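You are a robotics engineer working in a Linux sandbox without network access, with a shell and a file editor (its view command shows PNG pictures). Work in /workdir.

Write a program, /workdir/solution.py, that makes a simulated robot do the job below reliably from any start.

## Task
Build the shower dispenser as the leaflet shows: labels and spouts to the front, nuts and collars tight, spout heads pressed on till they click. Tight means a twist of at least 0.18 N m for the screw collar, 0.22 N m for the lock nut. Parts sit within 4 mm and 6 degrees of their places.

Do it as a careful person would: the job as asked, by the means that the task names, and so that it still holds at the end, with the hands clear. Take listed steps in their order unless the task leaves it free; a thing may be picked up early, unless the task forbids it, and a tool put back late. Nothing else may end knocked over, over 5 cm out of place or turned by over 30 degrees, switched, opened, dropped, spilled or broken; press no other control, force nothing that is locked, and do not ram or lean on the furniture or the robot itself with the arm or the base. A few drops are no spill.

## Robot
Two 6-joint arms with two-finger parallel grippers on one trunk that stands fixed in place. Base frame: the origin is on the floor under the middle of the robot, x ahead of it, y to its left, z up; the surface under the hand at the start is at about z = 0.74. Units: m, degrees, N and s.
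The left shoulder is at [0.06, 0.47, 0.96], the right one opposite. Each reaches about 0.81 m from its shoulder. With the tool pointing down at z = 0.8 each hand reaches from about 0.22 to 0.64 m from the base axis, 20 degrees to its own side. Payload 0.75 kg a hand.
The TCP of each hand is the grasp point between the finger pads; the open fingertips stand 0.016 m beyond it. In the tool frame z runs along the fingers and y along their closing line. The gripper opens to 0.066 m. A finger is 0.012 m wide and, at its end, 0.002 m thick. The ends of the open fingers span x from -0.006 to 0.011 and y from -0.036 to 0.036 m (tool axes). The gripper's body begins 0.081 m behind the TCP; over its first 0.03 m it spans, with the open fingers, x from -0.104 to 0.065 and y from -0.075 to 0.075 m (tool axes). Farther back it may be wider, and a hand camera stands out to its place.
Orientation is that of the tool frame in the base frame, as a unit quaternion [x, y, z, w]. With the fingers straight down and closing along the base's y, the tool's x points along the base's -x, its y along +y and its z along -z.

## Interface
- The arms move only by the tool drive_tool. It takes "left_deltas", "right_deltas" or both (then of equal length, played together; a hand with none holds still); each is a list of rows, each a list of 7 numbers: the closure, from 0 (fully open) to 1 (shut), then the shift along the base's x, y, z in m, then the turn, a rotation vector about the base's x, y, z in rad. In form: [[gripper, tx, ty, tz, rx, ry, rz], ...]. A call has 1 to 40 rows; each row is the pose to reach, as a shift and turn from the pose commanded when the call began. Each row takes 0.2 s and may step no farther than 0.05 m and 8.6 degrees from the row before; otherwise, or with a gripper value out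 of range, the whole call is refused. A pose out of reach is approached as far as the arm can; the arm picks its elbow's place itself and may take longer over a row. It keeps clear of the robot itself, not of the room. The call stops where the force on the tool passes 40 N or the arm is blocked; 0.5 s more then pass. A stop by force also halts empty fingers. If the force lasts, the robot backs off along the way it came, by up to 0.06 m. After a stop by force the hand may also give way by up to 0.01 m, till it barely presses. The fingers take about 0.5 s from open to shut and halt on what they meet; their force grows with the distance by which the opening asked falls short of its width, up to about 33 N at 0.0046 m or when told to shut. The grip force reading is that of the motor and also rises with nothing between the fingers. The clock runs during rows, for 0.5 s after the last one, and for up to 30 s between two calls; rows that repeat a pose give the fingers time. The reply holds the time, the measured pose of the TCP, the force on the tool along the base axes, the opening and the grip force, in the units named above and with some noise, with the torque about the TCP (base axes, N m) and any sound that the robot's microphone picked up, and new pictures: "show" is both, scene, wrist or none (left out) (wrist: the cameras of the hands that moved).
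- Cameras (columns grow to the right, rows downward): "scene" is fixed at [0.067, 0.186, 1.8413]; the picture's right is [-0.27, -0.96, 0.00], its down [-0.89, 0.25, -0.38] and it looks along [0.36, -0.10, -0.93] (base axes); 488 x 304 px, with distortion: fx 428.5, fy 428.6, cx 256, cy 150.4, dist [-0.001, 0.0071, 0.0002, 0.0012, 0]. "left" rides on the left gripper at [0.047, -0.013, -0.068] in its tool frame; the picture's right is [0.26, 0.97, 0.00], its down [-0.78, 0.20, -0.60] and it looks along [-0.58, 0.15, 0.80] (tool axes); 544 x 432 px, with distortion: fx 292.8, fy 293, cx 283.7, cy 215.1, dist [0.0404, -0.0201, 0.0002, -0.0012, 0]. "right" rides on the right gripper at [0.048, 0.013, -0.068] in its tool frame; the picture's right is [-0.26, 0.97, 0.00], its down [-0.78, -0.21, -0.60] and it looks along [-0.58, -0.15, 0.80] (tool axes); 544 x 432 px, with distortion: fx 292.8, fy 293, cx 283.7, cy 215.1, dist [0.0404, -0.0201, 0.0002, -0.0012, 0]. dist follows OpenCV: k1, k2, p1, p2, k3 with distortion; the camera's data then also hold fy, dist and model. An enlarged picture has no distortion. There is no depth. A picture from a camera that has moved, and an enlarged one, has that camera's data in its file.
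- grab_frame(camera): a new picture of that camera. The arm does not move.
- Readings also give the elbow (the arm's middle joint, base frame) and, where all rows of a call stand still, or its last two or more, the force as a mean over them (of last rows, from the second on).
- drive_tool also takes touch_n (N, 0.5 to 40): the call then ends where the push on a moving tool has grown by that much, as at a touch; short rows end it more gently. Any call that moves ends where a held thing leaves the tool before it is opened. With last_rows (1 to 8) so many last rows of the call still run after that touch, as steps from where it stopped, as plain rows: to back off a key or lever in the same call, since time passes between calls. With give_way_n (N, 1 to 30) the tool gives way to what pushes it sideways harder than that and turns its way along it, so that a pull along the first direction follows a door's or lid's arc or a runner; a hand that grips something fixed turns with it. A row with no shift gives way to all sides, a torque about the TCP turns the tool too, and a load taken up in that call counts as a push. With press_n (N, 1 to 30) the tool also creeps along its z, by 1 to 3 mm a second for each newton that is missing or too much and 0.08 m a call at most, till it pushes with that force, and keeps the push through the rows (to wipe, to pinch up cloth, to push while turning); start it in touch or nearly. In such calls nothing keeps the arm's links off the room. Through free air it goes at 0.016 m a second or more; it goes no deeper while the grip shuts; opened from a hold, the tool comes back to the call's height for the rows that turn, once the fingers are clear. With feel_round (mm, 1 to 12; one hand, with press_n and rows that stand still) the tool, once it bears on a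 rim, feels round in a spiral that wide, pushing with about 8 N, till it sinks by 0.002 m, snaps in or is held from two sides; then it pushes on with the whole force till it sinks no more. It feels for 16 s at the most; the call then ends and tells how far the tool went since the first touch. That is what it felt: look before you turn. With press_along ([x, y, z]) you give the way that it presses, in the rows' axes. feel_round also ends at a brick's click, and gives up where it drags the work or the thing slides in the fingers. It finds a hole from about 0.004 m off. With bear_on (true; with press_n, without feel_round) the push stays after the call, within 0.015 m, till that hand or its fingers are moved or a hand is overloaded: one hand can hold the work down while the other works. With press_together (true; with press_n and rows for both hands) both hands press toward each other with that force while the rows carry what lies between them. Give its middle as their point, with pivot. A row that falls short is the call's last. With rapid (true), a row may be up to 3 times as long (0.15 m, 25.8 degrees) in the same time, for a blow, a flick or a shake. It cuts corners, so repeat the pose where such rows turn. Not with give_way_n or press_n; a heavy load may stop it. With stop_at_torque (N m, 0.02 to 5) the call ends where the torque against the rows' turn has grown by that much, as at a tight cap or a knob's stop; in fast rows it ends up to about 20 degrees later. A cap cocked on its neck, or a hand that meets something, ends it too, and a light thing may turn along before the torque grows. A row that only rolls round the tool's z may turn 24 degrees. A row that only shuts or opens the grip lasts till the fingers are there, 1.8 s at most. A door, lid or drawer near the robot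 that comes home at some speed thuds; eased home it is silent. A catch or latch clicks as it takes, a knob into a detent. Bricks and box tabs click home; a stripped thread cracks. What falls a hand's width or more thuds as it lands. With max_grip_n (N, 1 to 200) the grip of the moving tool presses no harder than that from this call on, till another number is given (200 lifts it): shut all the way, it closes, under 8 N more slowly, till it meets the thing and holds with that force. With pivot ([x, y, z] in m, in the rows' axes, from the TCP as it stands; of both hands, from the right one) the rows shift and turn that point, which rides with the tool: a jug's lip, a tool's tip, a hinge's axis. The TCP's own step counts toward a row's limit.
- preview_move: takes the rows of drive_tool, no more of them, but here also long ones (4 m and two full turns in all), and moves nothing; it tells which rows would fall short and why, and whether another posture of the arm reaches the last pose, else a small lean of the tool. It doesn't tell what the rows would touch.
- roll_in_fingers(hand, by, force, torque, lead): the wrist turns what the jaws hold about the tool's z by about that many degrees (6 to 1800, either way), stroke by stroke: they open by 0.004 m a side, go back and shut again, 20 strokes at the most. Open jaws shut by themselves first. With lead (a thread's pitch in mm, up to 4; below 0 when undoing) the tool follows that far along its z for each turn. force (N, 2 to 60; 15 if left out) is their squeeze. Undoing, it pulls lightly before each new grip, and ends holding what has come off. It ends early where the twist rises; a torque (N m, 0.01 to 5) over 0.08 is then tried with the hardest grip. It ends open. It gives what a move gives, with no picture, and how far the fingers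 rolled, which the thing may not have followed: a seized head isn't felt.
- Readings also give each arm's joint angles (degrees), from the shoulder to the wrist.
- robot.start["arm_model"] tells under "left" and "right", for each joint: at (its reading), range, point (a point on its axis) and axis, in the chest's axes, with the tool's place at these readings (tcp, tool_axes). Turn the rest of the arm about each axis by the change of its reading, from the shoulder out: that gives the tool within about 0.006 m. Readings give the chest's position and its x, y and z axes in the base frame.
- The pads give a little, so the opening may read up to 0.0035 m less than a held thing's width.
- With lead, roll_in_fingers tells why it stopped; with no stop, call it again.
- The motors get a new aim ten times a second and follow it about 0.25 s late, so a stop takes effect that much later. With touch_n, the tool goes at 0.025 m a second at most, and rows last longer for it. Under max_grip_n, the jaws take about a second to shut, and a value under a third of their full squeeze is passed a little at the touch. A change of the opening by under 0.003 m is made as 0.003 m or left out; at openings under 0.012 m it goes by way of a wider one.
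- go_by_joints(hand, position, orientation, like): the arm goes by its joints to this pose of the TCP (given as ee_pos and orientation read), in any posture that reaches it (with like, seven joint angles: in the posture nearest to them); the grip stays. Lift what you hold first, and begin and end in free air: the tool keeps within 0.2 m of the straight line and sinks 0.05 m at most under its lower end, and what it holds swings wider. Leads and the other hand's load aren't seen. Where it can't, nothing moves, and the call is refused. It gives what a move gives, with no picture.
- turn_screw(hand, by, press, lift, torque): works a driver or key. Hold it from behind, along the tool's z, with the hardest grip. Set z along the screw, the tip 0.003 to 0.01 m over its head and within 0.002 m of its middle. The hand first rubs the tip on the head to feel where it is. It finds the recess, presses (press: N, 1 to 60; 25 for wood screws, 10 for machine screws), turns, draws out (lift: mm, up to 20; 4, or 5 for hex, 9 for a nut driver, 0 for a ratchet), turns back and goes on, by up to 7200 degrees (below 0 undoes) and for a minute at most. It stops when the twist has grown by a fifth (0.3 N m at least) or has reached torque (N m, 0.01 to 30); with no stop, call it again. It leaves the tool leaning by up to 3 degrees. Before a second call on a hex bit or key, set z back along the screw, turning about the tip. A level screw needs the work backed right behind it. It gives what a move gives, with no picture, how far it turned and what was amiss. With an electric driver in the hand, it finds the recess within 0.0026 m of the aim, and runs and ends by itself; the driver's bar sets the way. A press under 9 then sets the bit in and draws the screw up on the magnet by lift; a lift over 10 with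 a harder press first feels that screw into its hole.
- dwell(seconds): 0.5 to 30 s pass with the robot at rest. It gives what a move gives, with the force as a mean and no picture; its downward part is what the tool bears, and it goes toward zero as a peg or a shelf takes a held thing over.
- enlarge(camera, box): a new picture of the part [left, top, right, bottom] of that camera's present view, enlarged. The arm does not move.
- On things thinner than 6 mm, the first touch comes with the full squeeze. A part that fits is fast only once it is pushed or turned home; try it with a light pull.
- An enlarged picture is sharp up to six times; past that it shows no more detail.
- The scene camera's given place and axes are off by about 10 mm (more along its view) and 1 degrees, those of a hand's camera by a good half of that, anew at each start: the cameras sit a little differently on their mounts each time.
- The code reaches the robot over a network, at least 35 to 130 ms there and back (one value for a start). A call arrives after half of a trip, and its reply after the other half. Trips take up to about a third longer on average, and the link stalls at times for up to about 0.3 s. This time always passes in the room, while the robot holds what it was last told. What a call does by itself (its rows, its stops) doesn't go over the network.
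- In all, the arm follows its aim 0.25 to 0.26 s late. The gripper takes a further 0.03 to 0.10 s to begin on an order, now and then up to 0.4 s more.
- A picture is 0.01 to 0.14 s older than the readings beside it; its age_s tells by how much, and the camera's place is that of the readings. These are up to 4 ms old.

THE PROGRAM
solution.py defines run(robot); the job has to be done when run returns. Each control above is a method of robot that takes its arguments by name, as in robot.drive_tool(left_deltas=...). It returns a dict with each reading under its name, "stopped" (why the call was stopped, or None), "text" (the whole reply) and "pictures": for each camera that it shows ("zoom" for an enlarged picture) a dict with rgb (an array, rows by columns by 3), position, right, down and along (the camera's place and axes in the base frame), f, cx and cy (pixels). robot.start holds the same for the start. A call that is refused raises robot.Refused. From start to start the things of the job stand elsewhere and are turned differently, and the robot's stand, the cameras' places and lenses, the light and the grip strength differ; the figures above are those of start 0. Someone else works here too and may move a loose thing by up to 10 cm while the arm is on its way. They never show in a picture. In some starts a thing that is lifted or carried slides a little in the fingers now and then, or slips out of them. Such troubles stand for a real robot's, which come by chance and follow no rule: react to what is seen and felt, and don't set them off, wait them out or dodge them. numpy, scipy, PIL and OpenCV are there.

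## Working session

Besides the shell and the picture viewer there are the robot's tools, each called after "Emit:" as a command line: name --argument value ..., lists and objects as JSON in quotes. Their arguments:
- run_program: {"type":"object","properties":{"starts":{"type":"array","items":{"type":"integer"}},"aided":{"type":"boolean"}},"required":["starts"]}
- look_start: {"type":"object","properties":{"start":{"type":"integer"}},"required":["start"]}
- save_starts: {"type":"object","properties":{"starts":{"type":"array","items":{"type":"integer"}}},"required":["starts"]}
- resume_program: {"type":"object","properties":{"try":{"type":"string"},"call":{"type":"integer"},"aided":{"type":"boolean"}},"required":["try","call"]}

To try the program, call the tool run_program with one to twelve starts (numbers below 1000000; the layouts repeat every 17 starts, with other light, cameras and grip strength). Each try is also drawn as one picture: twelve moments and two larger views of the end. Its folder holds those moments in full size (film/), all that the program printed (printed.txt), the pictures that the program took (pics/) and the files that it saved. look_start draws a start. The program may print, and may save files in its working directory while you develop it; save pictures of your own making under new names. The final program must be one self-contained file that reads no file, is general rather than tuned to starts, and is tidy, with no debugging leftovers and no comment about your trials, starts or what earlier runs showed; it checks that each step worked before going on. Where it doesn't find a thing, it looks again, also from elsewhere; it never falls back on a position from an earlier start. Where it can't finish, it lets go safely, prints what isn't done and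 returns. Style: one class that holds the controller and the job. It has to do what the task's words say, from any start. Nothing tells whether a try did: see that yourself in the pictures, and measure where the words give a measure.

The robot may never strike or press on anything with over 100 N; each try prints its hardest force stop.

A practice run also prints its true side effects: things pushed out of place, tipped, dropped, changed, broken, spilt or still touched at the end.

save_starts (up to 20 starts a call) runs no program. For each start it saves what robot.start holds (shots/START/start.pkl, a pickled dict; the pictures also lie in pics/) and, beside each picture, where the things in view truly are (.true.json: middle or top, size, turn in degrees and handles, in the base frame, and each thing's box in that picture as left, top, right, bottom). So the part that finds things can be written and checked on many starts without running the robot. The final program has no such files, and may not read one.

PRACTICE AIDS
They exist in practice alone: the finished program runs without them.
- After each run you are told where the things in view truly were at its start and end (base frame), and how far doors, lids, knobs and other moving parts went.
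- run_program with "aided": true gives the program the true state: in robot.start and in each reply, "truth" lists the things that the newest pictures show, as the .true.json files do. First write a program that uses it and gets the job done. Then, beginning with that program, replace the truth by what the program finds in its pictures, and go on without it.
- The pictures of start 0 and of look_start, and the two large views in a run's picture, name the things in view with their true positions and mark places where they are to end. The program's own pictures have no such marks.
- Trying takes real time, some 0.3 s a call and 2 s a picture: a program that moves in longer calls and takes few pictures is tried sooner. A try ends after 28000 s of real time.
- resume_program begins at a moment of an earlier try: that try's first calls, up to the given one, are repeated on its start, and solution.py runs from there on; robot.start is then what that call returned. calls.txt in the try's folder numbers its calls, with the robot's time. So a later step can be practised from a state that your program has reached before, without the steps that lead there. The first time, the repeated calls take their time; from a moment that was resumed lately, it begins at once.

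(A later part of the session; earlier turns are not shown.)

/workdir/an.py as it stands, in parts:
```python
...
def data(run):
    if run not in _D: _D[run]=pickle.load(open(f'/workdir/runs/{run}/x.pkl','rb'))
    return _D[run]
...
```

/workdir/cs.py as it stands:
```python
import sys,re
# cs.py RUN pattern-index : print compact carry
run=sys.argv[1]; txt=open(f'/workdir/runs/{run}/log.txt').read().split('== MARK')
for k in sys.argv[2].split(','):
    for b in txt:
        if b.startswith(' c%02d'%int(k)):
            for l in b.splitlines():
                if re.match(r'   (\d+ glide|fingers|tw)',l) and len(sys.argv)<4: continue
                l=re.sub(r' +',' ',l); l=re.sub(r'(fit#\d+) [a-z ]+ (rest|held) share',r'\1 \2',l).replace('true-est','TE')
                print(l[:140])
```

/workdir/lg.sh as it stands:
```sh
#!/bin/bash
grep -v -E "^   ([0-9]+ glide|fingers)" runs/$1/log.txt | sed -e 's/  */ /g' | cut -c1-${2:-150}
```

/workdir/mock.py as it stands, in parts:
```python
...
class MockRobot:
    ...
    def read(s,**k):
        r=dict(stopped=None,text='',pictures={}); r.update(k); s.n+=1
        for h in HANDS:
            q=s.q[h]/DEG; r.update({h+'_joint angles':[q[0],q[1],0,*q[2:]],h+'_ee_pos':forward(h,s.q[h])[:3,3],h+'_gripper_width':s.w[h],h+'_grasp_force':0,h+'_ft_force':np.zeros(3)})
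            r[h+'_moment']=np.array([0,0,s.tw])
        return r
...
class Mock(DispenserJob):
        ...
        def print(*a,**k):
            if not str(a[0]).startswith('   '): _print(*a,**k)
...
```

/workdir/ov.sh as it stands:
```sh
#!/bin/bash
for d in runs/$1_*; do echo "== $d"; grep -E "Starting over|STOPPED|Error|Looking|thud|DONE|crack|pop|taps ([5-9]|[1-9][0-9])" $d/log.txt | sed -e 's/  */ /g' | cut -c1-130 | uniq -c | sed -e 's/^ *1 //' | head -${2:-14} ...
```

```bash
cd /workdir && python cs.py 043_start122 3 | head -120 | cut -c1-150
```

```text
 c03 195 real 598 cpu 77 sim 344
CARRY body wash sign r g41 lean-35 az180>180 c4.0 span to [-42. -72. 22.]
 fit#22 rest 0.85 n89 [ 1.58 -1.77 0.34 0.01 -0. 0.24] TE [-1.5 -3.9 0.3] yaw 0 tilt 0
 fit#23 rest 0.78 n89 [-0.35 -0.09 0.17 0.01 -0.01 -0.09] TE [-1.1 -3.8 0.2] yaw 0 tilt 0
 fit#24 held 0.84 [ 0.6 -0.05 3.97 -0.01 2.55 0.12] tilt 2.6 TE [-2.1 -3.9 -4. ] yaw 0 tilt 0
 fit#25 held 0.89 [-0.28 -0. 1.27 -0. 2.45 0.06] tilt 2.5 TE [-3. -3.8 -4.3] yaw 0 tilt 2
 TAP 1 stuck 4.3 at [ 2.64 1.38 0.18 -0.75 0.23] TE [-3. -3.8 -4.3] yaw 0 tilt 4
 fit#26 held 0.82 [ 0.06 -0. -0.11 -0. 0.01 -0.03] tilt 0.2 TE [-3.2 -3.9 -4. ] yaw 0 tilt 4
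 TAP 2 stuck 4.0 at [ 1.86 -0.17 0.32 -0.31 -0.2 ] TE [-3.3 -4.2 -4. ] yaw 0 tilt 4
 fit#27 held 0.82 [ 0.71 -0. 5.43 0. 0.31 -0.04] tilt 0.2 TE [-1.9 -3.7 -9.5] yaw 0 tilt 2
 TAP 3 stuck 9.4 at [ 1.74 0.07 0.3 -0.31 0.11] TE [-2.2 -3.4 -9.4] yaw 0 tilt 2
 fit#28 held 0.96 [ 0.06 -0. 1.34 0. 0.05 -0.04] tilt 0.2 TE [ -1.8 -3.6 -11.1] yaw 0 tilt 2
 TAP 4 stuck 10.7 at [ 1.35 1.43 -0.11 -0.39 0.01] TE [ -1.8 -3.9 -10.6] yaw 0 tilt 2
 fit#29 held 0.97 [-0. 0. 0.03 0. 0. -0.03] tilt 0.3 TE [ -1.8 -4. -10.4] yaw 0 tilt 3
 TAP 5 stuck 10.6 at [ 0.91 1.3 0.09 -0.89 -0.31] TE [ -2.2 -3.7 -10.6] yaw 0 tilt 1
 fit#30 held 0.98 [ 0.02 -0. 0.01 0. 0. -0.01] tilt 0.1 TE [ -1.6 -3.6 -10.7] yaw 0 tilt 2
 TAP 6 stuck 10.6 at [ 1.45 1.1 -0.03 -0.64 -0.42] TE [ -1.8 -3.6 -10.6] yaw 0 tilt 1
 fit#31 held 0.98 [-0. 0. -0.01 -0. -0. -0.02] tilt 0.3 TE [ -1.9 -3.7 -11.1] yaw 0 tilt 2
 TAP 7 stuck 10.6 at [ 1.45 1.42 0.06 -0.49 -0.3 ] TE [ -1.9 -3.9 -10.6] yaw 0 tilt 1
 fit#32 held 0.98 [ 0.01 -0. -0.01 0. 0. -0. ] tilt 0.2 TE [ -1.7 -3.8 -10.6] yaw 0 tilt 2
 TAP 8 stuck 10.7 at [ 0.76 -0.27 0.16 -0.56 0.14] TE [ -2.2 -4.1 -10.6] yaw 0 tilt 1
 fit#33 held 0.98 [ 0.02 0. -0.02 0. 0. 0. ] tilt 0.3 TE [ -1.4 -3.5 -10.7] yaw 0 tilt 2
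 TAP 9 stuck 10.4 at [ 1.38 1.62 0.07 -0.24 0.03] TE [ -1.9 -4.1 -10.4] yaw 0 tilt 1
 fit#34 held 0.98 [ 0.01 -0. -0.03 0. 0. -0. ] tilt 0.2 TE [ -2. -3.7 -11.2] yaw 0 tilt 2
 TAP 10 stuck 10.9 at [ 0.6 1.33 0.03 -0.87 0.1 ] TE [ -1.9 -3.8 -10.9] yaw 0 tilt 1
 fit#35 held 0.97 [ 0.02 0. -0.06 -0. 0. 0.01] tilt 0.2 TE [ -1.3 -3.5 -10.6] yaw 0 tilt 2
 TAP 11 stuck 10.4 at [ 1.3 0.18 0.09 -0.63 -0.11] TE [ -1.7 -3.6 -10.4] yaw 0 tilt 1
 fit#36 held 0.95 [-0.01 0. -0.09 0. -0. -0.02] tilt 0.2 TE [ -2.1 -4.2 -10. ] yaw 0 tilt 1
 TAP 12 stuck 10.5 at [ 1.43 1.58 -0.09 -0.12 -0.51] TE [ -2. -4.1 -10.5] yaw 0 tilt 1
 fit#37 held 0.96 [ 0.02 0. -0.07 0. 0. 0.01] tilt 0.5 TE [ -1.5 -3.6 -10.6] yaw 0 tilt 2
 TAP 13 stuck 10.4 at [ 1.24 1.3 0.07 -0.67 -0.07] TE [ -1.6 -3.7 -10.4] yaw 0 tilt 1
 fit#38 held 0.96 [-0. -0. -0.08 0. -0. -0.01] tilt 0.4 TE [ -1.5 -3.7 -11. ] yaw 0 tilt 2
 TAP 14 stuck 10.3 at [ 0.91 1.29 -0.05 -0.58 0.45] TE [ -2.3 -3.8 -10.3] yaw 0 tilt 1
 fit#39 held 0.93 [-0.01 -0. -0.11 -0. -0. -0. ] tilt 0.3 TE [-1.3 -3.6 -9.9] yaw 0 tilt 2
 TAP 15 stuck 10.4 at [ 1. 0.62 0.23 -0.45 0.29] TE [ -1.4 -4. -10.4] yaw 0 tilt 1
 fit#40 held 0.94 [-0. -0. -1.74 -0. -0.05 0.01] tilt 0.4 TE [-2.1 -3.5 -9. ] yaw 0 tilt 1
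 TAP 16 stuck 8.4 at [ 1.36 1.32 0.1 -0.23 -0.08] TE [-1.9 -3.8 -8.4] yaw 0 tilt 0
 fit#41 held 0.96 [-0.01 -0. -0.07 -0. -0. 0. ] tilt 0.3 TE [-1.2 -4. -8. ] yaw 0 tilt 1
 TAP 17 stuck 8.5 at [ 0.77 1.3 0.23 -0.82 0.06] TE [-2.1 -3.7 -8.5] yaw 0 tilt 0
 fit#42 held 0.95 [-0. -0. -0.06 -0. -0. -0. ] tilt 0.2 TE [-2.2 -3.7 -8.7] yaw 0 tilt 1
 TAP 18 stuck 8.1 at [ 1.01 0.98 0.04 -0.53 -0.17] TE [-1.4 -4.4 -8.1] yaw 0 tilt 0
 fit#43 held 0.95 [-0.02 -0. -0.05 -0. -0. 0. ] tilt 0.1 TE [-1.3 -3.7 -8.1] yaw 0 tilt 1
 TAP 19 stuck 8.1 at [ 1.23 1.66 -0.22 -0.4 -0.28] TE [-1.7 -4.2 -8.2] yaw 0 tilt 0
 fit#44 held 0.95 [-0. -0. -0.06 -0. -0. -0.01] tilt 0.4 TE [-1.3 -3.8 -8.6] yaw 0 tilt 1
 TAP 20 stuck 8.1 at [ 1.41 0.33 0.24 -0.64 0.15] TE [-1.8 -3.7 -8.1] yaw 0 tilt 0
 fit#45 held 0.95 [-0.01 -0. -0.06 -0. -0. 0. ] tilt 0.4 TE [-2. -3.7 -8. ] yaw 0 tilt 1
 TAP 21 stuck 8.0 at [ 1.34 1.66 -0.01 -0.39 0.01] TE [-1.8 -4.1 -8. ] yaw 0 tilt 0
 fit#46 held 0.94 [ 0.01 -0. -0.01 0. 0. -0.02] tilt 0.5 TE [-1.6 -4. -8.3] yaw 0 tilt 1
 TAP 22 stuck 8.0 at [ 0.1 1.49 0.1 -0.68 0.06] TE [-1.5 -3.9 -8. ] yaw 0 tilt 0
 fit#47 held 0.95 [ 0. -0. -0.03 0. -0. -0. ] tilt 0.5 TE [-1.9 -3.6 -8.4] yaw 0 tilt 1
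 TAP 23 stuck 8.0 at [ 1.41 0.34 0.14 -0.62 -0.12] TE [-1.8 -3.8 -8. ] yaw 0 tilt 0
 fit#48 held 0.95 [ 0. -0. -0.05 -0. -0. 0.01] tilt 0.8 TE [-2. -3.7 -8.1] yaw 0 tilt 1
 TAP 24 stuck 8.0 at [ 1.2 1.63 -0.39 -0.73 -0.47] TE [-1.6 -4.2 -8. ] yaw 0 tilt 1
 fit#49 held 0.94 [-0.01 -0. -0.04 0. -0. -0.02] tilt 1.4 TE [-1.5 -3.8 -8.4] yaw 0 tilt 1
 TAP 25 stuck 8.0 at [-0.24 -0.4 -0.02 -0.58 -0.21] TE [-2.2 -4.1 -8. ] yaw 0 tilt 0
 fit#50 held 0.97 [ 0.04 -0. -0.02 -0. 0.01 0.01] tilt 2.4 TE [-1.7 -3.6 -8.4] yaw 0 tilt 0
 TAP 26 stuck 7.6 at [ 1.4 -0.01 -0.03 -0.23 -0.13] TE [-1.9 -3.4 -7.6] yaw 0 tilt 0
 fit#51 held 0.96 [-0.03 -0. -0.02 0. -0.01 -0.01] tilt 4.2 TE [-1.1 -4. -7.9] yaw 0 tilt 1
 TAP 27 stuck 8.0 at [ 1.22 1.67 0.12 -0.58 0.27] TE [-1.6 -4.1 -8. ] yaw 0 tilt 0
 fit#52 held 0.90 [-0.04 -0. 0.06 0. -0.05 0. ] tilt 7.2 TE [-1.4 -3.8 -7.9] yaw 0 tilt 1
 TAP 28 stuck 8.3 at [ 1.26 -0.48 0.33 -0.88 0.17] TE [-1.4 -3.8 -8.1] yaw 0 tilt 0
 fit#53 held 0.90 [ 0.27 0.03 2.15 0. -2.29 0.05] tilt 12.5 TE [ -1.6 -4. -11. ] yaw 0 tilt 0
 TAP 29 stuck 10.8 at [ 0.58 2.16 -0.3 -0.39 -0.32] TE [ -1.7 -4.4 -10.4] yaw 0 tilt 1
 fit#54 held 0.77 [ 0.1 0.03 -0.03 0. -0.26 0.06] tilt 21.0 TE [ -0.9 -4.3 -11.2] yaw 0 tilt 1
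Starting over: the body wash sign does not go into its place.
 fit#55 held 0.66 [-4.68 -0.07 -3.63 0.13 -3.95 0.79] tilt 38.0 TE [-6.9 -4.2 -9.2] yaw -5 tilt 4
 TAP 1 stuck 17.4 at [ 5.24 146.86 0.77 -0.83 0.13] TE [ -5.2 -4.7 -10. ] yaw -3 tilt 9
 fit#56 held 0.39 [ 1.33 0.28 0.8 3.53 -13.68 4.32] tilt 66.7 TE [ -1.8 -4.4 -13.7] yaw -27 tilt 10
 STOPPED stopped in row 22 (right hand): the force on the tool passed its limit at 48 N (the readings are from after the stop); the commande
 STOPPED stopped in row 5 (right hand): the force on the tool passed its limit at 40 N (the readings are from after the stop); the commanded
 STOPPED stopped in row 17 (right hand): the force on the tool passed its limit at 56 N (the readings are from after the stop); the commande
 STOPPED stopped in row 13 (right hand): the force on the tool passed its limit at 42 N (the readings are from after the stop); the commande
 STOPPED stopped in row 13 (right hand): the force on the tool passed its limit at 52 N (the readings are from after the stop); the commande
 STOPPED stopped in row 21 (right hand): the force on the tool passed its limit at 40 N (the readings are from after the stop); the commande
 STOPPED stopped in row 4 (right hand): the force on the tool passed its limit at 41 N (the readings are from after the stop); the commanded
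 HEARD thud, thud
 cand body wash sign ['0.00/0.20', '0.00/0.21', '0.00/0.23', '0.00/0.23', '0.00/0.24', '0.00/0.22'] [ 260.67 -429.89 740.29] 0 0
 cand body wash sign ['0.00/0.29', '0.00/0.29', '0.00/0.27', '0.00/0.24', '0.00/0.24', '0.00/0.27'] [ 261.09 -413.29 740.04] 0 0
 cand body wash sign ['0.00/0.24', '0.00/0.25', '0.00/0.23', '0.00/0.23', '0.00/0.24', '0.00/0.26'] [ 261.01 -407.19 740.39] 1 0
 cand body wash sign ['0.00/0.25', '0.00/0.24', '0.00/0.26', '0.00/0.21', '0.00/0.23', '0.00/0.24'] [ 261.18 -413.29 740.21] 0 0
 cand body wash sign ['0.00/0.25', '0.00/0.24', '0.00/0.26', '0.00/0.21', '0.00/0.23', '0.00/0.24'] [ 261.18 -413.29 740.21] 0 0
 cand body wash sign ['0.00/0.25', '0.00/0.23', '0.00/0.24', '0.00/0.15', '0.00/0.19', '0.00/0.21'] [ 261.24 -401.47 739.87] 1 0
 cand body wash sign ['0.00/0.25', '0.00/0.23', '0.00/0.24', '0.00/0.15', '0.00/0.19', '0.00/0.21'] [ 261.24 -401.47 739.87] 1 0
 cand body wash sign ['0.00/0.24', '0.00/0.22', '0.00/0.24', '0.00/0.23', '0.00/0.34', '0.00/0.25'] [ 261.68 -504.54 740.28] 0 0
 cand body wash sign ['0.00/0.24', '0.00/0.22', '0.00/0.24', '0.00/0.23', '0.00/0.34', '0.00/0.25'] [ 261.68 -504.54 740.28] 0 0
 cand body wash sign ['0.00/0.26', '0.00/0.23', '0.00/0.24', '0.00/0.23', '0.00/0.24', '0.00/0.24'] [ 355.21 -167.18 739.43] -3 0
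 cand body wash sign ['0.00/0.26', '0.00/0.23', '0.00/0.24', '0.00/0.23', '0.00/0.24', '0.00/0.24'] [ 355.21 -167.18 739.43] -3 0
 cand body wash sign ['0.00/0.27', '0.00/0.23', '0.00/0.24', '0.00/0.25', '0.00/0.21', '0.00/0.23'] [ 355.13 -168.31 739.46] -3 0
 cand body wash sign ['0.00/0.27', '0.00/0.23', '0.00/0.24', '0.00/0.25', '0.00/0.21', '0.00/0.23'] [ 355.13 -168.31 739.46] -3 0
 cand body wash sign ['0.00/0.28', '0.00/0.24', '0.00/0.23', '0.00/0.28', '0.00/0.21', '0.00/0.23'] [ 356.42 -163.31 739.64] -1 0
 cand body wash sign ['0.00/0.28', '0.00/0.24', '0.00/0.23', '0.00/0.28', '0.00/0.21', '0.00/0.23'] [ 356.42 -163.31 739.64] -1 0
 cand body wash sign ['0.00/0.35', '0.00/0.24', '0.00/0.22', '0.00/0.26', '0.00/0.23', '0.00/0.25'] [ 355.76 -163.29 739.81] -3 0
 cand body wash sign ['0.00/0.35', '0.00/0.24', '0.00/0.22', '0.00/0.26', '0.00/0.23', '0.00/0.25'] [ 355.76 -163.29 739.81] -3 0
 cand body wash sign ['0.00/0.35', '0.00/0.24', '0.00/0.22', '0.00/0.26', '0.00/0.23', '0.00/0.25'] [ 355.76 -163.29 739.81] -3 0
Traceback (most recent call last):
 File "SRC", line 1884, in try_leg
 self.carry(leg)
 ~~~~~~~~~~^^^^^
 File "<string>", line 73, in carry
 File "SRC", line 1642, in carry
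 entered = self.insert(hand, shifted(pose, place.rise * UP), place.depth - place.rise)
 File "<string>", line 83, in insert
 File "SRC", line 1598, in insert
 raise RuntimeError("the %s does not go into its place" % load.part.name)
RuntimeError: the body wash sign does not go into its place

During handling of the above exception, another exception occurred:

Traceback (most recent call last):
 File "solution.py", line 5, in run
 try: j.build(); j.clear_hands(); print('DONE',j.robot.n,round(time.time()-j.t0))
 ~~~~~~~^^
 File "SRC", line 1949, in build
 self.do_step(step)
 ~~~~~~~~~~~~^^^^^^
 File "SRC", line 1902, in do_step
 self.try_leg(leg, step)
 ~~~~~~~~~~~~^^^^^^^^^^^
 File "SRC", line 1892, in try_leg
 self.find_again(part, [origin, leg.place])
```

```bash
cd /workdir && python an.py "[('043_122',[22,23,24,25,27,28,55,56])]" 4 .7 2 130
```

```text
(no output)
```

View /workdir/v/a.png

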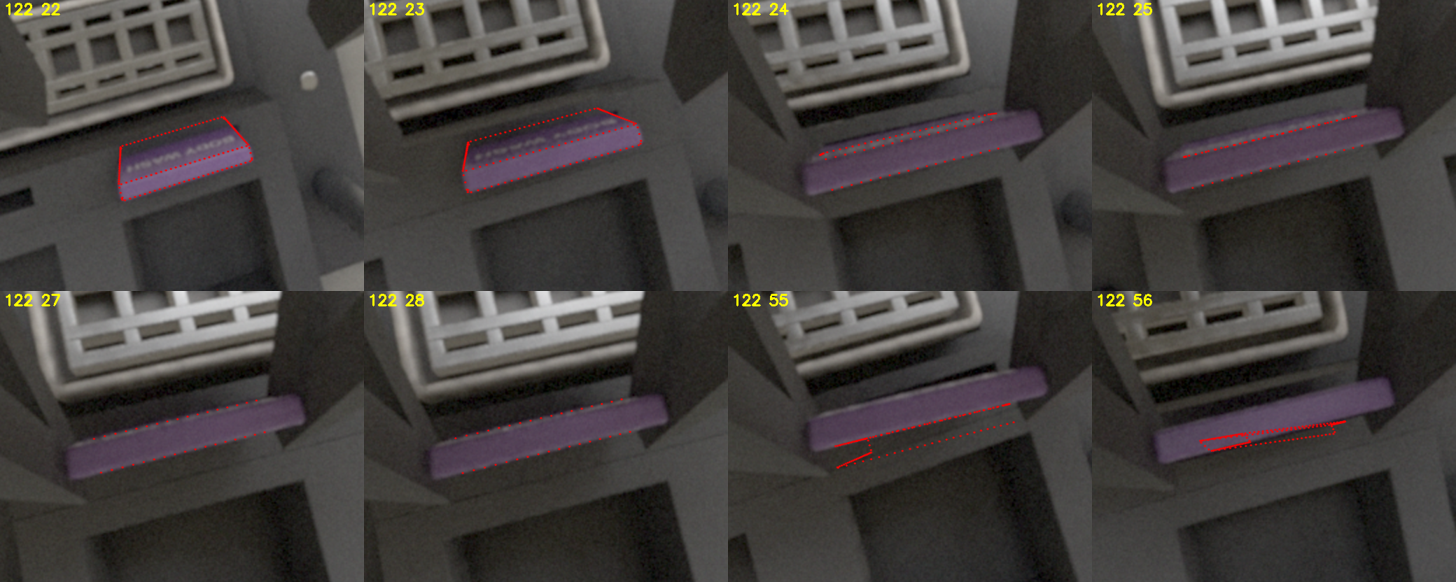

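```bash
cd /workdir && ls -la --time-style=full-iso src/ runs/043_start122/log.txt && cat > t71.py <<'E'
exec(open('/workdir/an.py').read().split("if __name__")[0])
D=data('043_start122')
for m in D['views']:
    for f in m.get('fits',[]):
        if f[0]>=24 and f[0]<=56: print(f[0],['%.1e'%abs(P[:3,:3]@P[:3,:3].T-np.eye(3)).max() for P in (f[2],f[3])],end=' ')
E
python t71.py
```

```text
-rw-r--r-- 1 agent agent 36349 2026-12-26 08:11:22.436777243 +0000 runs/043_start122/log.txt

src/:
total 132
drwxr-xr-x  2 agent agent  4096 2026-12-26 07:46:44.858388501 +0000 .
drwxr-xr-x 13 agent agent  4096 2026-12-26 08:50:18.868653441 +0000 ..
-rw-r--r--  1 agent agent  2445 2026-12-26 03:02:32.905788829 +0000 a_geo.py
-rw-r--r--  1 agent agent  5691 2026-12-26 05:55:48.816167940 +0000 b_shape.py
-rw-r--r--  1 agent agent  7998 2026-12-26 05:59:33.167026758 +0000 c_view.py
-rw-r--r--  1 agent agent  2631 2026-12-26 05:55:48.816275270 +0000 d_finger.py
-rw-r--r--  1 agent agent  5270 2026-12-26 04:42:09.489772510 +0000 e_arm.py
-rw-r--r--  1 agent agent 10414 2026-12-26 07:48:50.112856024 +0000 f_parts.py
-rw-r--r--  1 agent agent  3786 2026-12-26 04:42:09.493053575 +0000 f_room.py
-rw-r--r--  1 agent agent  8302 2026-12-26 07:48:50.112581954 +0000 g_find.py
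-rw-r--r--  1 agent agent 14493 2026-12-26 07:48:09.250233854 +0000 h_ctrl.py
-rw-r--r--  1 agent agent 12081 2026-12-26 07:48:09.249669434 +0000 i_move.py
-rw-r--r--  1 agent agent  9806 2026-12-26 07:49:03.047425608 +0000 j_work.py
-rw-r--r--  1 agent agent  5113 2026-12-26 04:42:09.492916125 +0000 k_screw.py
-rw-r--r--  1 agent agent  5334 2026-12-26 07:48:50.112455634 +0000 l_stock.py
-rw-r--r--  1 agent agent  8176 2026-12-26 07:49:03.050091542 +0000 m_job.py
24 ['3.3e-16', '1.2e-15'] 25 ['1.3e-15', '4.3e-15'] 26 ['4.8e-15', '1.4e-14'] 27 ['1.4e-14', '4.1e-14'] 28 ['4.2e-14', '1.3e-13'] 29 ['1.3e-13', '3.8e-13'] 30 ['3.8e-13', '1.1e-12'] 31 ['1.1e-12', '3.4e-12'] 32 ['3.4e-12', '1.0e-11'] 33 ['1.0e-11', '3.1e-11'] 34 ['3.1e-11', '9.2e-11'] 35 ['9.2e-11', '2.8e-10'] 36 ['2.8e-10', '8.3e-10'] 37 ['8.3e-10', '2.5e-09'] 38 ['2.5e-09', '7.5e-09'] 39 ['7.5e-09', '2.2e-08'] 40 ['2.2e-08', '6.7e-08'] 41 ['6.7e-08', '2.0e-07'] 42 ['2.0e-07', '6.0e-07'] 43 ['6.0e-07', '1.8e-06'] 44 ['1.8e-06', '5.4e-06'] 45 ['5.4e-06', '1.6e-05'] 46 ['1.6e-05', '4.9e-05'] 47 ['4.9e-05', '1.5e-04'] 48 ['1.5e-04', '4.4e-04'] 49 ['4.4e-04', '1.3e-03'] 50 ['1.3e-03', '3.9e-03'] 51 ['4.0e-03', '1.2e-02'] 52 ['1.2e-02', '3.5e-02'] 53 ['3.5e-02', '1.0e-01'] 54 ['9.9e-02', '2.6e-01'] 55 ['2.6e-01', '5.5e-01'] 56 ['5.0e-01', '7.5e-01'] 
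```

```bash
cd /workdir && ./lg.sh 043_start132 150 | tail -50
```

```text
 TAP 1 stuck 0.1 at [ 0.25 -0.57 -0.17 -0.14 0.15] true-est [ 2.8 -0.6 0.4] yaw 0 tilt 0
 INSERTED shampoo flask taps 1
 fit#47 shampoo flask rest share 0.67 n137 [-0.1 -1.01 0.15 0.16 -0.15 -0.44] true-est [ 3.2 -0.8 -0.6] yaw 0 tilt 0
 RESULT shampoo flask [-0.1 -1.01 0.15 0. 0. -0.44] true-est [ 3. -1. -0.6] yaw 0 tilt 0
 label shampoo flask [ 0.92 0. -0.2 -0.2 ] calls 2 yaw 0
== MARK c08 326 real 815 cpu 84 sim 574
CARRY locking yoke l g44 lean5 az180>180 c6.9 span to [ -0. 36. 137.]
 fit#48 locking yoke rest share 0.94 n165 [ 0.18 -0.12 -0.4 -0. 0.02 0.01] true-est [ 1.6 -0. 0.6] yaw 0 tilt 0
 fit#49 locking yoke rest share 0.63 n192 [ 0.76 -0.33 0.08 0.03 -0.12 0.13] true-est [0.8 0.2 0.6] yaw 0 tilt 0
 fit#50 locking yoke rest share 0.59 n111 [-0.42 -0.18 -0.51 -0.18 -0.1 0.13] true-est [1.2 0.4 1.1] yaw 0 tilt 0
 STOPPED stopped in row 3 (left hand): the held thing left the tool; the commanded pose is now the measured one
Starting over: the locking yoke slipped out.
 cand locking yoke ['0.23/0.60', '0.22/0.89', '0.18/0.53', '0.18/0.54'] [218.77 -25.35 740.27] 5 0
Looking again: no grasp is found.
 cand locking yoke ['0.23/0.59', '0.17/0.51', '0.17/0.48', '0.15/0.60'] [218.67 -25.38 740.79] 6 0
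Looking again: no grasp is found.
 cand locking yoke ['0.17/0.48', '0.14/0.44', '0.14/0.42', '0.12/0.49'] [219.48 -27.07 740.29] 5 0
Looking again: no grasp is found.
 cand locking yoke ['0.17/0.44', '0.15/0.43', '0.14/0.40', '0.13/0.50'] [219.68 -28.41 740.78] 5 0
Looking again: no grasp is found.
 cand locking yoke ['0.23/0.59', '0.19/0.52', '0.17/0.48', '0.15/0.60'] [218.81 -23.66 740.49] 5 0
Looking again: no grasp is found.
 cand locking yoke ['0.19/0.49', '0.15/0.42', '0.14/0.38', '0.13/0.51'] [217.9 -13.12 740.95] 5 0
Looking again: no grasp is found.
 cand locking yoke ['0.24/0.61', '0.19/0.55', '0.18/0.51', '0.16/0.64'] [217.69 -11.96 740.69] 5 0
Looking again: no grasp is found.
 cand locking yoke ['0.21/0.52', '0.15/0.43', '0.15/0.43', '0.14/0.54'] [217.63 -17.22 740.95] 6 0
Looking again: no grasp is found.
 cand locking yoke ['0.20/0.50', '0.18/0.49', '0.15/0.41', '0.13/0.51'] [217.19 -12.37 740.81] 5 0
Looking again: no grasp is found.
 cand locking yoke ['0.23/0.60', '0.21/0.59', '0.18/0.48', '0.15/0.60'] [217.55 -17.8 740.52] 5 0
Looking again: no grasp is found.
 cand locking yoke ['0.18/0.46', '0.13/0.39', '0.13/0.39', '0.11/0.46'] [219.14 -26.2 740.05] 5 0
Looking again: no grasp is found.
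 cand locking yoke ['0.19/0.52', '0.15/0.45', '0.14/0.42', '0.13/0.53'] [218.94 -27.21 740.57] 6 0
Looking again: no grasp is found.
 cand locking yoke ['0.18/0.45', '0.16/0.45', '0.13/0.37', '0.12/0.48'] [218.46 -16.84 740.86] 5 0
Looking again: no grasp is found.
 cand locking yoke ['0.19/0.49', '0.14/0.40', '0.14/0.41', '0.13/0.52'] [218.35 -23.84 740.61] 6 0
Traceback (most recent call last):
 File "solution.py", line 5, in run
 try: j.build(); j.clear_hands(); print('DONE',j.robot.n,round(time.time()-j.t0))
 ~~~~~~~^^
 File "SRC", line 1949, in build
 self.do_step(step)
 ~~~~~~~~~~~~^^^^^^
 File "SRC", line 1909, in do_step
 raise RuntimeError("the tries at this step are used up")
RuntimeError: the tries at this step are used up
```

```bash
cd /workdir && for f in runs/*/log.txt; do grep -n -B400 "held thing left" $f | awk -v f=$f '/CARRY/{c=$0} /held thing left/{print f, substr(c,1,70), substr($0,1,50)}'; done | sed -e 's/  */ /g'; for f in runs/*/log.txt; do grep -H -A4 "held thing left" $f | grep -E "cand|HEARD" | head -3 | cut -c1-190; done
```

```text
runs/018_start0/log.txt 101:508 turn -45 miss [19.82 0.38 1.72 -1.11 -4.
runs/032_start103/log.txt 80-CARRY drip grid r g4 lean0 az90>90 c1.0 span to [-80.1 0. 10. 91: STOPPED stopped in row 2 (right hand): the h
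runs/043_start118/log.txt 343-CARRY lock nut l g27 lean0 az225>97.5 c3.6 span 150.0 to [ 0. 13 352: STOPPED stopped in row 4 (left hand): the h
runs/043_start130/log.txt 638-CARRY locking yoke l g48 lean-10 az270>90 c0.9 span to [ 0. 0 648: STOPPED stopped in row 4 (left hand): the h
runs/043_start132/log.txt 260-CARRY locking yoke l g44 lean5 az180>180 c6.9 span to [ -0. 36. 268: STOPPED stopped in row 3 (left hand): the h
runs/043_start132/log.txt 260-CARRY locking yoke l g44 lean5 az180>180 c6.9 span to [ -0. 36. 269: 336 glide z22.9 miss [0.26 1.08 0.38] rot [
```

```bash
cd /workdir && python cs.py 043_start122 2 | cut -c1-150 | head -40
```

```text
 c02 157 real 545 cpu 72 sim 295
CARRY body wash sign l g5 lean-20 az90>90 c12.0 span to [-42. 72. 22.]
 fit#13 rest 0.45 n96 [ 0.29 -4.01 -0.17 -0. -0. 0.8 ] TE [ 0.9 0.6 -0.1] yaw 0 tilt 0
 fit#14 rest 0.48 n98 [-0.33 1.26 -0.07 -0.01 -0.02 -1.13] TE [ 1.4 -0.7 -0. ] yaw 0 tilt 0
 fit#15 held 0.56 [ 0.53 -0.11 0.03 -0.09 -1.05 0.11] tilt 1.1 TE [ 0.1 -1.4 -0.2] yaw 0 tilt 0
 fit#16 held 0.49 [ 0.18 0.31 0.15 0.08 -0.45 0.07] tilt 0.5 TE [-1.5 -1.7 -0.1] yaw 0 tilt 1
 TAP 1 stuck 15.0 at [ 2.17 -1.47 -0.56 -0.43 -0.14] TE [-1.1 -1.2 0. ] yaw 0 tilt 2
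 fit#17 held 0.60 [-1.56 0.26 0.17 0.02 0.91 -0.09] tilt 0.8 TE [-0.3 0.4 -0.6] yaw 0 tilt 1
 TAP 2 stuck 14.2 at [ 0.43 -0.79 -0.35 -0.17 0.04] TE [-1.4 0.2 -0.2] yaw 0 tilt 0
 fit#18 held 0.56 [-2.27 0.06 -0. -0.03 0.95 0.03] tilt 0.8 TE [-0.8 2.5 -0.4] yaw 0 tilt 1
 TAP 3 stuck 13.1 at [ 0.71 -4.07 -0.41 -0.44 -0.04] TE [-0.6 2.5 -0.1] yaw 0 tilt 3
 fit#19 held 0.50 [ 5.67 0.14 -0.7 -0.01 -3.19 -0.11] tilt 3.7 TE [-0.1 -3.2 0.2] yaw 0 tilt 4
 TAP 4 stuck 13.1 at [ 3.6 -2.55 -0.94 -0.56 0.31] TE [-0.5 -3.2 0.9] yaw 0 tilt 0
 fit#20 held 0.62 [ 0.11 0.05 -0.17 -0.01 -0. -0.06] tilt 0.2 TE [-0.1 -3.5 0.5] yaw 0 tilt 1
 TAP 5 stuck -0.2 at [-0.89 -0.34 0.1 0.04 -0.3 ] TE [-0.2 -3.1 1.2] yaw 0 tilt 1
 INSERTED body wash sign taps 5
 fit#21 rest 0.64 n88 [-0.53 1.37 -0.68 -0.01 0.01 -0.34] TE [ 0.1 -5.7 0.7] yaw 0 tilt 0
 RESULT body wash sign [-1.17 1.26 -0.68 0. 0. -0.34] TE [ 0.1 -5.7 0.7] yaw 0 tilt 0
```

```bash
cd /workdir && for x in 032_start103:80 043_start118:343 043_start130:638 043_start132:260; do f=runs/${x%:*}/log.txt; n=${x#*:}; sed -n "$n,$((n+16))p" $f | sed -e 's/  */ /g' | cut -c1-170; echo; done
```

```text
CARRY drip grid r g4 lean0 az90>90 c1.0 span to [-80.1 0. 10. ]
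 fit#17 drip grid rest share 0.83 n185 [-0.66 0.24 -0.19 -0.01 -0.03 -0.18]
 fingers {'right': (20, 0.02, 0.1)}
 fit#18 drip grid rest share 0.66 n127 [ 0.3 -0.52 0.4 0.05 -0.05 0.15]
 168 glide z60.5 miss [2.18 0.19 2.35] rot [-0.13 -0.21 -0.32] push 1.2 
 fit#19 drip grid rest share 0.63 n137 [ 0.23 0.35 0.48 0.05 -0.07 -0.02]
 170 glide z32.9 miss [-0.28 0.56 1.33] rot [-0.42 -0.01 0.03] push 1.0 
 fingers {'right': (0, 0.005, 32.9)}
 172 glide z35.8 miss [-1.05 -2.23 -1.27] rot [-0.86 0.14 -0.03] push -6.3 
 fit#20 drip grid held share 0.60 n54 [-0.21 0.07 -0.01 -0.03 0.03 -0.16]
 fit#21 drip grid held share 0.62 n55 [-0.34 0.07 0.19 -0.02 -0.43 -0.13]
 STOPPED stopped in row 2 (right hand): the held thing left the tool; the commanded pose is now the measured one
Starting over: the right arm was stopped on its way.
 fingers {'right': (14, 0.0141, 0.0)}
 176 glide z89.5 miss [-1.3 -1.21 -3.84] rot [-0.19 0.4 -0.04] push -7.2 
 177 glide z125.6 miss [-1.21 -1.95 -1.76] rot [-0.2 0.05 0.12] push -6.7 
 cand drip grid ['0.19/0.51', '0.15/0.46', '0.00/0.28', '0.00/0.12', '0.00/0.11', '0.00/0.30'] [ 396.79 -113.84 777.23] -1 0

CARRY lock nut l g27 lean0 az225>97.5 c3.6 span 150.0 to [ 0. 132. 116.3]
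 fingers {'left': (43, 0.0437, 0.1)}
 fit#67 lock nut rest share 0.69 n108 [ 0.3 0.08 0.03 -0.01 -0.01 -0. ] 
 410 glide z39.8 miss [-0.37 -0.65 1.46] rot [-0.52 -0.02 0.21] Fz 3.0 
 fit#68 lock nut rest share 0.66 n109 [-0.01 -0.03 -0.22 -0.01 -0.01 0. ] 
 412 glide z11.6 miss [0.41 0.45 0.33] rot [-0.07 0.03 0.17] Fz 2.6 
 fingers {'left': (0, 0.0252, 33.4)}
 414 glide z11.6 miss [-0.25 -0.33 -0.98] rot [-0.02 -0.01 -0.33] Fz -6.1 
 fit#69 lock nut held share 0.40 [ 0.23 -0.56 -0.41 0.01 -0.11 0. ] tilt 0.1 
 STOPPED stopped in row 4 (left hand): the held thing left the tool; the commanded pose is now the measured one
Starting over: the left arm was stopped on its way.
 fingers {'left': (35, 0.0352, 0.0)}
 418 glide z131.7 miss [-0.35 0.8 -2.77] rot [ 0.45 0.25 -0.05] Fz -5.3 
 419 glide z168.9 miss [-0.47 0.28 0.27] rot [ 0.08 0.03 -0.04] Fz -5.6 
 cand lock nut ['0.43/0.65', '0.16/0.64', '0.00/0.24', '0.00/0.22'] [338.11 121.26 739.83] -8 0
== MARK c13 423 real 1144 cpu 118 sim 800
CARRY lock nut l g27 lean20 az225>22.5 c5.1 span 150.0 to [ 0. 132. 116.3]

CARRY locking yoke l g48 lean-10 az270>90 c0.9 span to [ 0. 0. 112.3]
 fit#102 locking yoke rest share 0.98 n200 [-0.59 -0.35 0.03 0. -0. -0.21] true-est [-6.7 -2.6 -0. ] yaw 0 tilt 0
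 fingers {'left': (64, 0.064, 0.1)}
 fit#103 locking yoke rest share 0.80 n160 [-0.16 -0.03 0.12 -0.19 0.01 -0.01] true-est [-6.6 -2.6 -0.2] yaw 0 tilt 0
 680 glide z43.7 miss [0.17 0.26 1.82] rot [-0.22 -0.08 0.01] Fz 2.9 
 fit#104 locking yoke rest share 0.72 n160 [ 0.27 -0.41 0.07 -0.33 0.03 -0.04] true-est [-6.9 -2.2 -0.2] yaw 0 tilt 0
 682 glide z16.2 miss [ 0.16 -0.18 1.27] rot [-0.16 0.01 -0. ] Fz 3.2 
 fingers {'left': (0, 0.0475, 23.8)}
 684 glide z24.2 miss [-0.6 1.5 -2.22] rot [0.47 0.16 0.07] Fz -6.9 
 fit#105 locking yoke held share 0.74 [-0.62 0.34 -0.47 -0.02 -0.65 -0.03] tilt 0.2 true-est [-6.6 -2.3 0.4] yaw 0 tilt 0
 STOPPED stopped in row 4 (left hand): the held thing left the tool; the commanded pose is now the measured one
Starting over: the left arm was stopped on its way.
 fingers {'left': (56, 0.0561, 0.0)}
 688 glide z157.7 miss [ 1.4 0.93 -5.08] rot [0.44 0.11 0.24] Fz -4.8 
 689 glide z191.9 miss [-0.86 -0.49 1.82] rot [-0.27 0.09 0.06] Fz -5.1 
 cand locking yoke ['0.20/0.82', '0.13/0.45', '0.00/0.17', '0.00/0.18'] [257.81 83.43 751.54] 8 0
== MARK c13 693 real 1415 cpu 116 sim 1073

CARRY locking yoke l g44 lean5 az180>180 c6.9 span to [ -0. 36. 137.]
 fit#48 locking yoke rest share 0.94 n165 [ 0.18 -0.12 -0.4 -0. 0.02 0.01] true-est [ 1.6 -0. 0.6] yaw 0 tilt 0
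 fingers {'left': (60, 0.06, 0.1)}
 fit#49 locking yoke rest share 0.63 n192 [ 0.76 -0.33 0.08 0.03 -0.12 0.13] true-est [0.8 0.2 0.6] yaw 0 tilt 0
 332 glide z43.3 miss [ 1.97 -0.73 0.12] rot [0. 0.01 0.14] Fz 3.1 
 fit#50 locking yoke rest share 0.59 n111 [-0.42 -0.18 -0.51 -0.18 -0.1 0.13] true-est [1.2 0.4 1.1] yaw 0 tilt 0
 334 glide z14.9 miss [ 0.2 -0.21 0.34] rot [ 0.04 -0.02 -0.1 ] Fz 2.8 
 fingers {'left': (0, 0.0411, 28.0)}
 STOPPED stopped in row 3 (left hand): the held thing left the tool; the commanded pose is now the measured one
 336 glide z22.9 miss [0.26 1.08 0.38] rot [ 0.2 -0.2 -0.2] Fz 0.9 stopped in row 3 (left hand): the held thing left the tool; the commanded pose is now the measured one
Starting over: the locking yoke slipped out.
 fingers {'left': (52, 0.0519, 0.1)}
 338 glide z57.6 miss [-2.29 1.98 -2.7 ] rot [0.46 0.6 0.05] Fz -5.0 
 339 glide z94.7 miss [ 1.02 -1.14 0.5 ] rot [-0.04 -0.3 0.19] Fz -4.8 
 cand locking yoke ['0.23/0.60', '0.22/0.89', '0.18/0.53', '0.18/0.54'] [218.77 -25.35 740.27] 5 0
Looking again: no grasp is found.
 cand locking yoke ['0.23/0.59', '0.17/0.51', '0.17/0.48', '0.15/0.60'] [218.67 -25.38 740.79] 6 0
```

```bash
cd /workdir && ./ov.sh 043 20 | cut -c1-110; for r in 117 121 130; do echo == $r; ./lg.sh 043_start$r 130 | grep -B7 -E "out of the|no clear way" | grep -E "CARRY|out of the|no clear|TAP|INSERTED|fit#" | cut -c1-130; done
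```

```text
== runs/043_start117
Starting over: the screw collar is not where it was.
      2 Starting over: out of the right arm's reach.
Starting over: no clear way for the right arm.
 INSERTED spout head taps 25
DONE 1308 3204
== runs/043_start118
 STOPPED stopped in row 4 (left hand): the held thing left the tool; the commanded pose is now the measured on
Starting over: the left arm was stopped on its way.
DONE 997 2575
== runs/043_start119
Starting over: the lock nut is not where it was.
DONE 971 2630
== runs/043_start120
DONE 1111 2769
== runs/043_start121
 INSERTED conditioner sign taps 6
      2 Starting over: out of the right arm's reach.
DONE 1055 2719
== runs/043_start122
 INSERTED body wash sign taps 5
Starting over: the body wash sign does not go into its place.
 STOPPED stopped in row 22 (right hand): the force on the tool passed its limit at 48 N (the readings are from
 STOPPED stopped in row 5 (right hand): the force on the tool passed its limit at 40 N (the readings are from 
 STOPPED stopped in row 17 (right hand): the force on the tool passed its limit at 56 N (the readings are from
 STOPPED stopped in row 13 (right hand): the force on the tool passed its limit at 42 N (the readings are from
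 STOPPED stopped in row 13 (right hand): the force on the tool passed its limit at 52 N (the readings are from
 STOPPED stopped in row 21 (right hand): the force on the tool passed its limit at 40 N (the readings are from
 STOPPED stopped in row 4 (right hand): the force on the tool passed its limit at 41 N (the readings are from 
 HEARD thud, thud
 raise RuntimeError("the %s does not go into its place" % load.part.name)
RuntimeError: the body wash sign does not go into its place
 try: j.build(); j.clear_hands(); print('DONE',j.robot.n,round(time.time()-j.t0))
 raise RuntimeError("the %s was not found" % part.name)
RuntimeError: the body wash sign was not found
== runs/043_start123
 INSERTED screw collar taps 26
DONE 1113 2969
== runs/043_start124
 INSERTED body wash sign taps 11
      2 Starting over: the shampoo flask does not go into its place.
DONE 1504 3455
== runs/043_start130
Starting over: out of the left arm's reach.
 STOPPED stopped in row 4 (left hand): the held thing left the tool; the commanded pose is now the measured on
Starting over: the left arm was stopped on its way.
      3 Starting over: no clear way for the right arm.
DONE 1427 3229
== runs/043_start132
 INSERTED body wash sign taps 6
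 STOPPED stopped in row 3 (left hand): the held thing left the tool; the commanded pose is now the measured on
Starting over: the locking yoke slipped out.
     13 Looking again: no grasp is found.
 try: j.build(); j.clear_hands(); print('DONE',j.robot.n,round(time.time()-j.t0))
 raise RuntimeError("the tries at this step are used up")
RuntimeError: the tries at this step are used up
== 117
CARRY spout head r g27 lean-40 az216>216 c5.3 span to [ 0. 72. 160.3]
 fit#116 spout head rest share 0.76 n120 [-0.13 0.33 -0.06 -0.01 0.01 -0.2 ] true-est [-115. 100.9 -0.5] yaw 9 tilt 0
 fit#117 spout head rest share 0.67 n115 [ 0.05 -0.18 0.01 0. -0. -0.18] true-est [-115. 101.1 -0.5] yaw 9 tilt 0
 fit#118 spout head held share 0.52 [-0.32 0.33 0.29 -0.01 0.1 0.11] tilt 0.5 true-est [-117.4 100.2 -13.2] yaw 9 tilt 0
 fit#119 spout head held share 0.74 [ 0.84 0.32 0.18 0.01 3.13 10.33] tilt 2.9 true-est [-175.2 -264.1 -180.1] yaw -10 tilt 0
Starting over: out of the right arm's reach.
 fit#132 spout head held share 0.62 [ 0.08 -0.04 0. 0.01 -0.01 0.04] tilt 0.2 true-est [-175.2 -263.5 -175.6] yaw 0 tilt 0
 TAP 9 stuck 10.8 at [ 2.69 0.47 0.78 -0.56 -0.03] true-est [-178.2 -266.7 -174.1] yaw 0 tilt 0
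 fit#133 spout head held share 0.66 [-0.16 0.02 0.05 0.01 -0.11 -0.03] tilt 0.1 true-est [-176.8 -267.7 -180.4] yaw 0 tilt 0
 TAP 10 stuck 8.5 at [ 1.56 0.16 0.7 -0.59 -0.25] true-est [-177. -266.5 -171.9] yaw 0 tilt 0
 fit#134 spout head held share 0.65 [-0.18 0.08 -0.01 -0.01 0.01 0.07] tilt 0.4 true-est [-174. -266.5 -183.7] yaw 0 tilt 0
 TAP 11 stuck 15.5 at [ 3.02 -0.77 0.76 -0.54 -0.7 ] true-est [-178.5 -265.7 -178.9] yaw 1 tilt 0
 fit#135 spout head held share 0.64 [ 0.07 -0.03 0.01 -0. -0.02 0.12] tilt 0.4 true-est [-177.6 -266.9 -188.7] yaw 0 tilt 0
Starting over: out of the right arm's reach.
 INSERTED spout head taps 1
CARRY spout head r g27 lean-40 az216>216 c9.2 span to [ 0. 72. 160.3]
 fit#137 spout head rest share 0.73 n121 [ 0.21 0.72 0.66 -0.02 0. -0.2 ] true-est [-126.6 99.2 0.5] yaw 6 tilt 0
 fit#138 spout head rest share 0.64 n115 [-0.25 -0.28 0.45 0. 0. 0.05] true-est [-126.4 99.6 0. ] yaw 6 tilt 0
 fit#139 spout head held share 0.77 [-1.3 0.55 1.61 -0. 5.06 11.18] tilt 5.0 true-est [-130.2 101.8 -12.8] yaw -4 tilt 0
Starting over: no clear way for the right arm.
== 121
 fit#90 screw collar held share 0.74 [ 0.02 -0. -0. -0.02 -0.2 -0.22] tilt 0.2 true-est [ 3.2 -5.6 -0.5] yaw 6 tilt 1
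 TAP 3 stuck 30.6 at [ 0.34 -6.05 0.07 -0.73 -60.07] true-est [ 3.3 -5.5 -0.7] yaw 6 tilt 1
 fit#91 screw collar held share 0.81 [-0.04 -0. -0.07 -0.03 0.16 0.56] tilt 0.4 true-est [ 3. -5.8 -0.4] yaw 6 tilt 1
 TAP 4 stuck 36.7 at [ 1.72 -2.55 -0.07 -0.44 -60. ] true-est [ 2.8 -4.9 -0.9] yaw 6 tilt 1
 fit#92 screw collar held share 0.74 [ 0.01 0.03 0. -0. -0.07 0.28] tilt 0.1 true-est [ 3. -4.9 -0.3] yaw 5 tilt 1
 TAP 5 stuck 31.0 at [ -0.31 1.73 0.19 0.02 -60.36] true-est [ 3. -5.8 -0.2] yaw 5 tilt 1
 fit#93 screw collar held share 0.83 [-0.01 -0.01 0.01 -0.02 0.07 3.16] tilt 0.6 true-est [ 3.1 -5.4 -0.2] yaw 1 tilt 2
Starting over: out of the right arm's reach.
CARRY spout head r g27 lean-40 az216>216 c3.5 span to [ 0. 72. 160.3]
 fit#116 spout head rest share 0.75 n122 [ 0.97 -0.42 0.06 -0.01 0. -0.24] true-est [-132.8 231. -0.5] yaw -9 tilt 0
 fit#117 spout head rest share 0.65 n118 [ 0.2 -0.03 0.32 0. -0.01 0.08] true-est [-133. 231. -0.8] yaw -9 tilt 0
 fit#118 spout head held share 0.55 [-0.69 -0.21 1.64 0. 1.28 1.61] tilt 1.9 true-est [-60.5 261.5 -14.6] yaw -9 tilt 0
 fit#119 spout head held share 0.73 [-0.16 -0.08 -0.87 0.01 3.59 11.46] tilt 3.7 true-est [ -53. -264.2 -179.6] yaw -12 tilt 0
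Starting over: out of the right arm's reach.
== 130
 fit#57 body wash sign held share 0.42 [-1.11 0.11 0.21 0.01 0.71 0.13] tilt 0.0 true-est [ -4.2 -1.8 -11.1] yaw 0 tilt 0
 TAP 29 stuck 10.2 at [ -2.74 -3.05 -0.11 0.71 179.93] true-est [ -4. -1.3 -10.7] yaw 0 tilt 0
 fit#58 body wash sign held share 0.36 [ 0.09 -0. 0.07 0.03 0.25 0.12] tilt 0.0 true-est [ -4. -1.1 -10.7] yaw -1 tilt 1
 TAP 30 stuck 8.9 at [ -2.45 -3.13 0.69 0.51 179.58] true-est [ -4.2 -1.3 -10.5] yaw -1 tilt 1
 fit#59 body wash sign held share 0.38 [ 2.44 -0.08 -1.44 -0.03 -1.23 0.09] tilt 0.0 true-est [-4.6 -4.1 -6.9] yaw -3 tilt 1
 TAP 31 stuck 25.3 at [ 0.31 4.75 0.31 -0.27 -179.97] true-est [-4.1 -4.4 -7.5] yaw -4 tilt 0
 fit#60 body wash sign held share 0.36 [ 4.07 -0.45 0.14 0.73 6.32 -0.52] tilt 0.0 true-est [-6.4 -6.4 1.1] yaw -14 tilt 1
Starting over: out of the left arm's reach.
 fit#163 screw collar rest share 0.60 n115 [ 0.15 0.68 0.4 -0.01 0.02 -0. ] true-est [-7.6 -2.4 -0.6] yaw 1 tilt 0
CARRY spout head r g27 lean40 az36>36 c4.1 span to [ 0. 72. 160.3]
 fit#164 spout head rest share 0.72 n131 [-1.92 -1.14 -0.95 0.01 0.05 0.74] true-est [-9.8 -2.5 2.1] yaw -1 tilt 0
 fit#165 spout head rest share 0.63 n139 [ 0.43 0.17 -0.55 0.04 -0.02 0.16] true-est [-9.4 -2.7 2.6] yaw -1 tilt 0
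 fit#166 spout head held share 0.57 [-1.09 -0.29 1.53 -0.05 -5.18 7.35] tilt 5.0 true-est [-11.1 -1.6 1.2] yaw -3 tilt 6
Starting over: no clear way for the right arm.
 INSERTED spout head taps 1
CARRY spout head r g27 lean40 az36>36 c7.0 span to [ 0. 72. 160.3]
 fit#168 spout head rest share 0.73 n131 [-1.29 -0.15 -0.26 0.01 0.01 0.62] true-est [-9.6 -2.4 2.2] yaw 0 tilt 0
 fit#169 spout head rest share 0.66 n138 [ 0.05 0.26 -0.4 0.03 -0.01 0.2 ] true-est [-9.5 -2.3 2.7] yaw 0 tilt 0
 fit#170 spout head held share 0.54 [-0.92 -0.32 1.21 -0.57 -9.39 6.78] tilt 9.1 true-est [-9.1 -1.4 2.6] yaw 1 tilt 6
Starting over: no clear way for the right arm.
 INSERTED spout head taps 1
CARRY spout head r g27 lean40 az36>36 c10.0 span to [ 0. 72. 160.3]
 fit#172 spout head rest share 0.70 n131 [-2.05 -0.97 -1.2 0.02 0.05 0.81] true-est [-9.9 -2.5 1.7] yaw 0 tilt 0
 fit#173 spout head rest share 0.63 n138 [ 0.06 0.4 -0.83 0.04 -0. 0.12] true-est [-9.6 -2.3 2.6] yaw 0 tilt 0
 fit#174 spout head held share 0.65 [-0.87 -0.46 1.45 -0.49 -9.15 5.24] tilt 8.9 true-est [-9.7 -1.5 2.1] yaw 0 tilt 7
Starting over: no clear way for the right arm.
```

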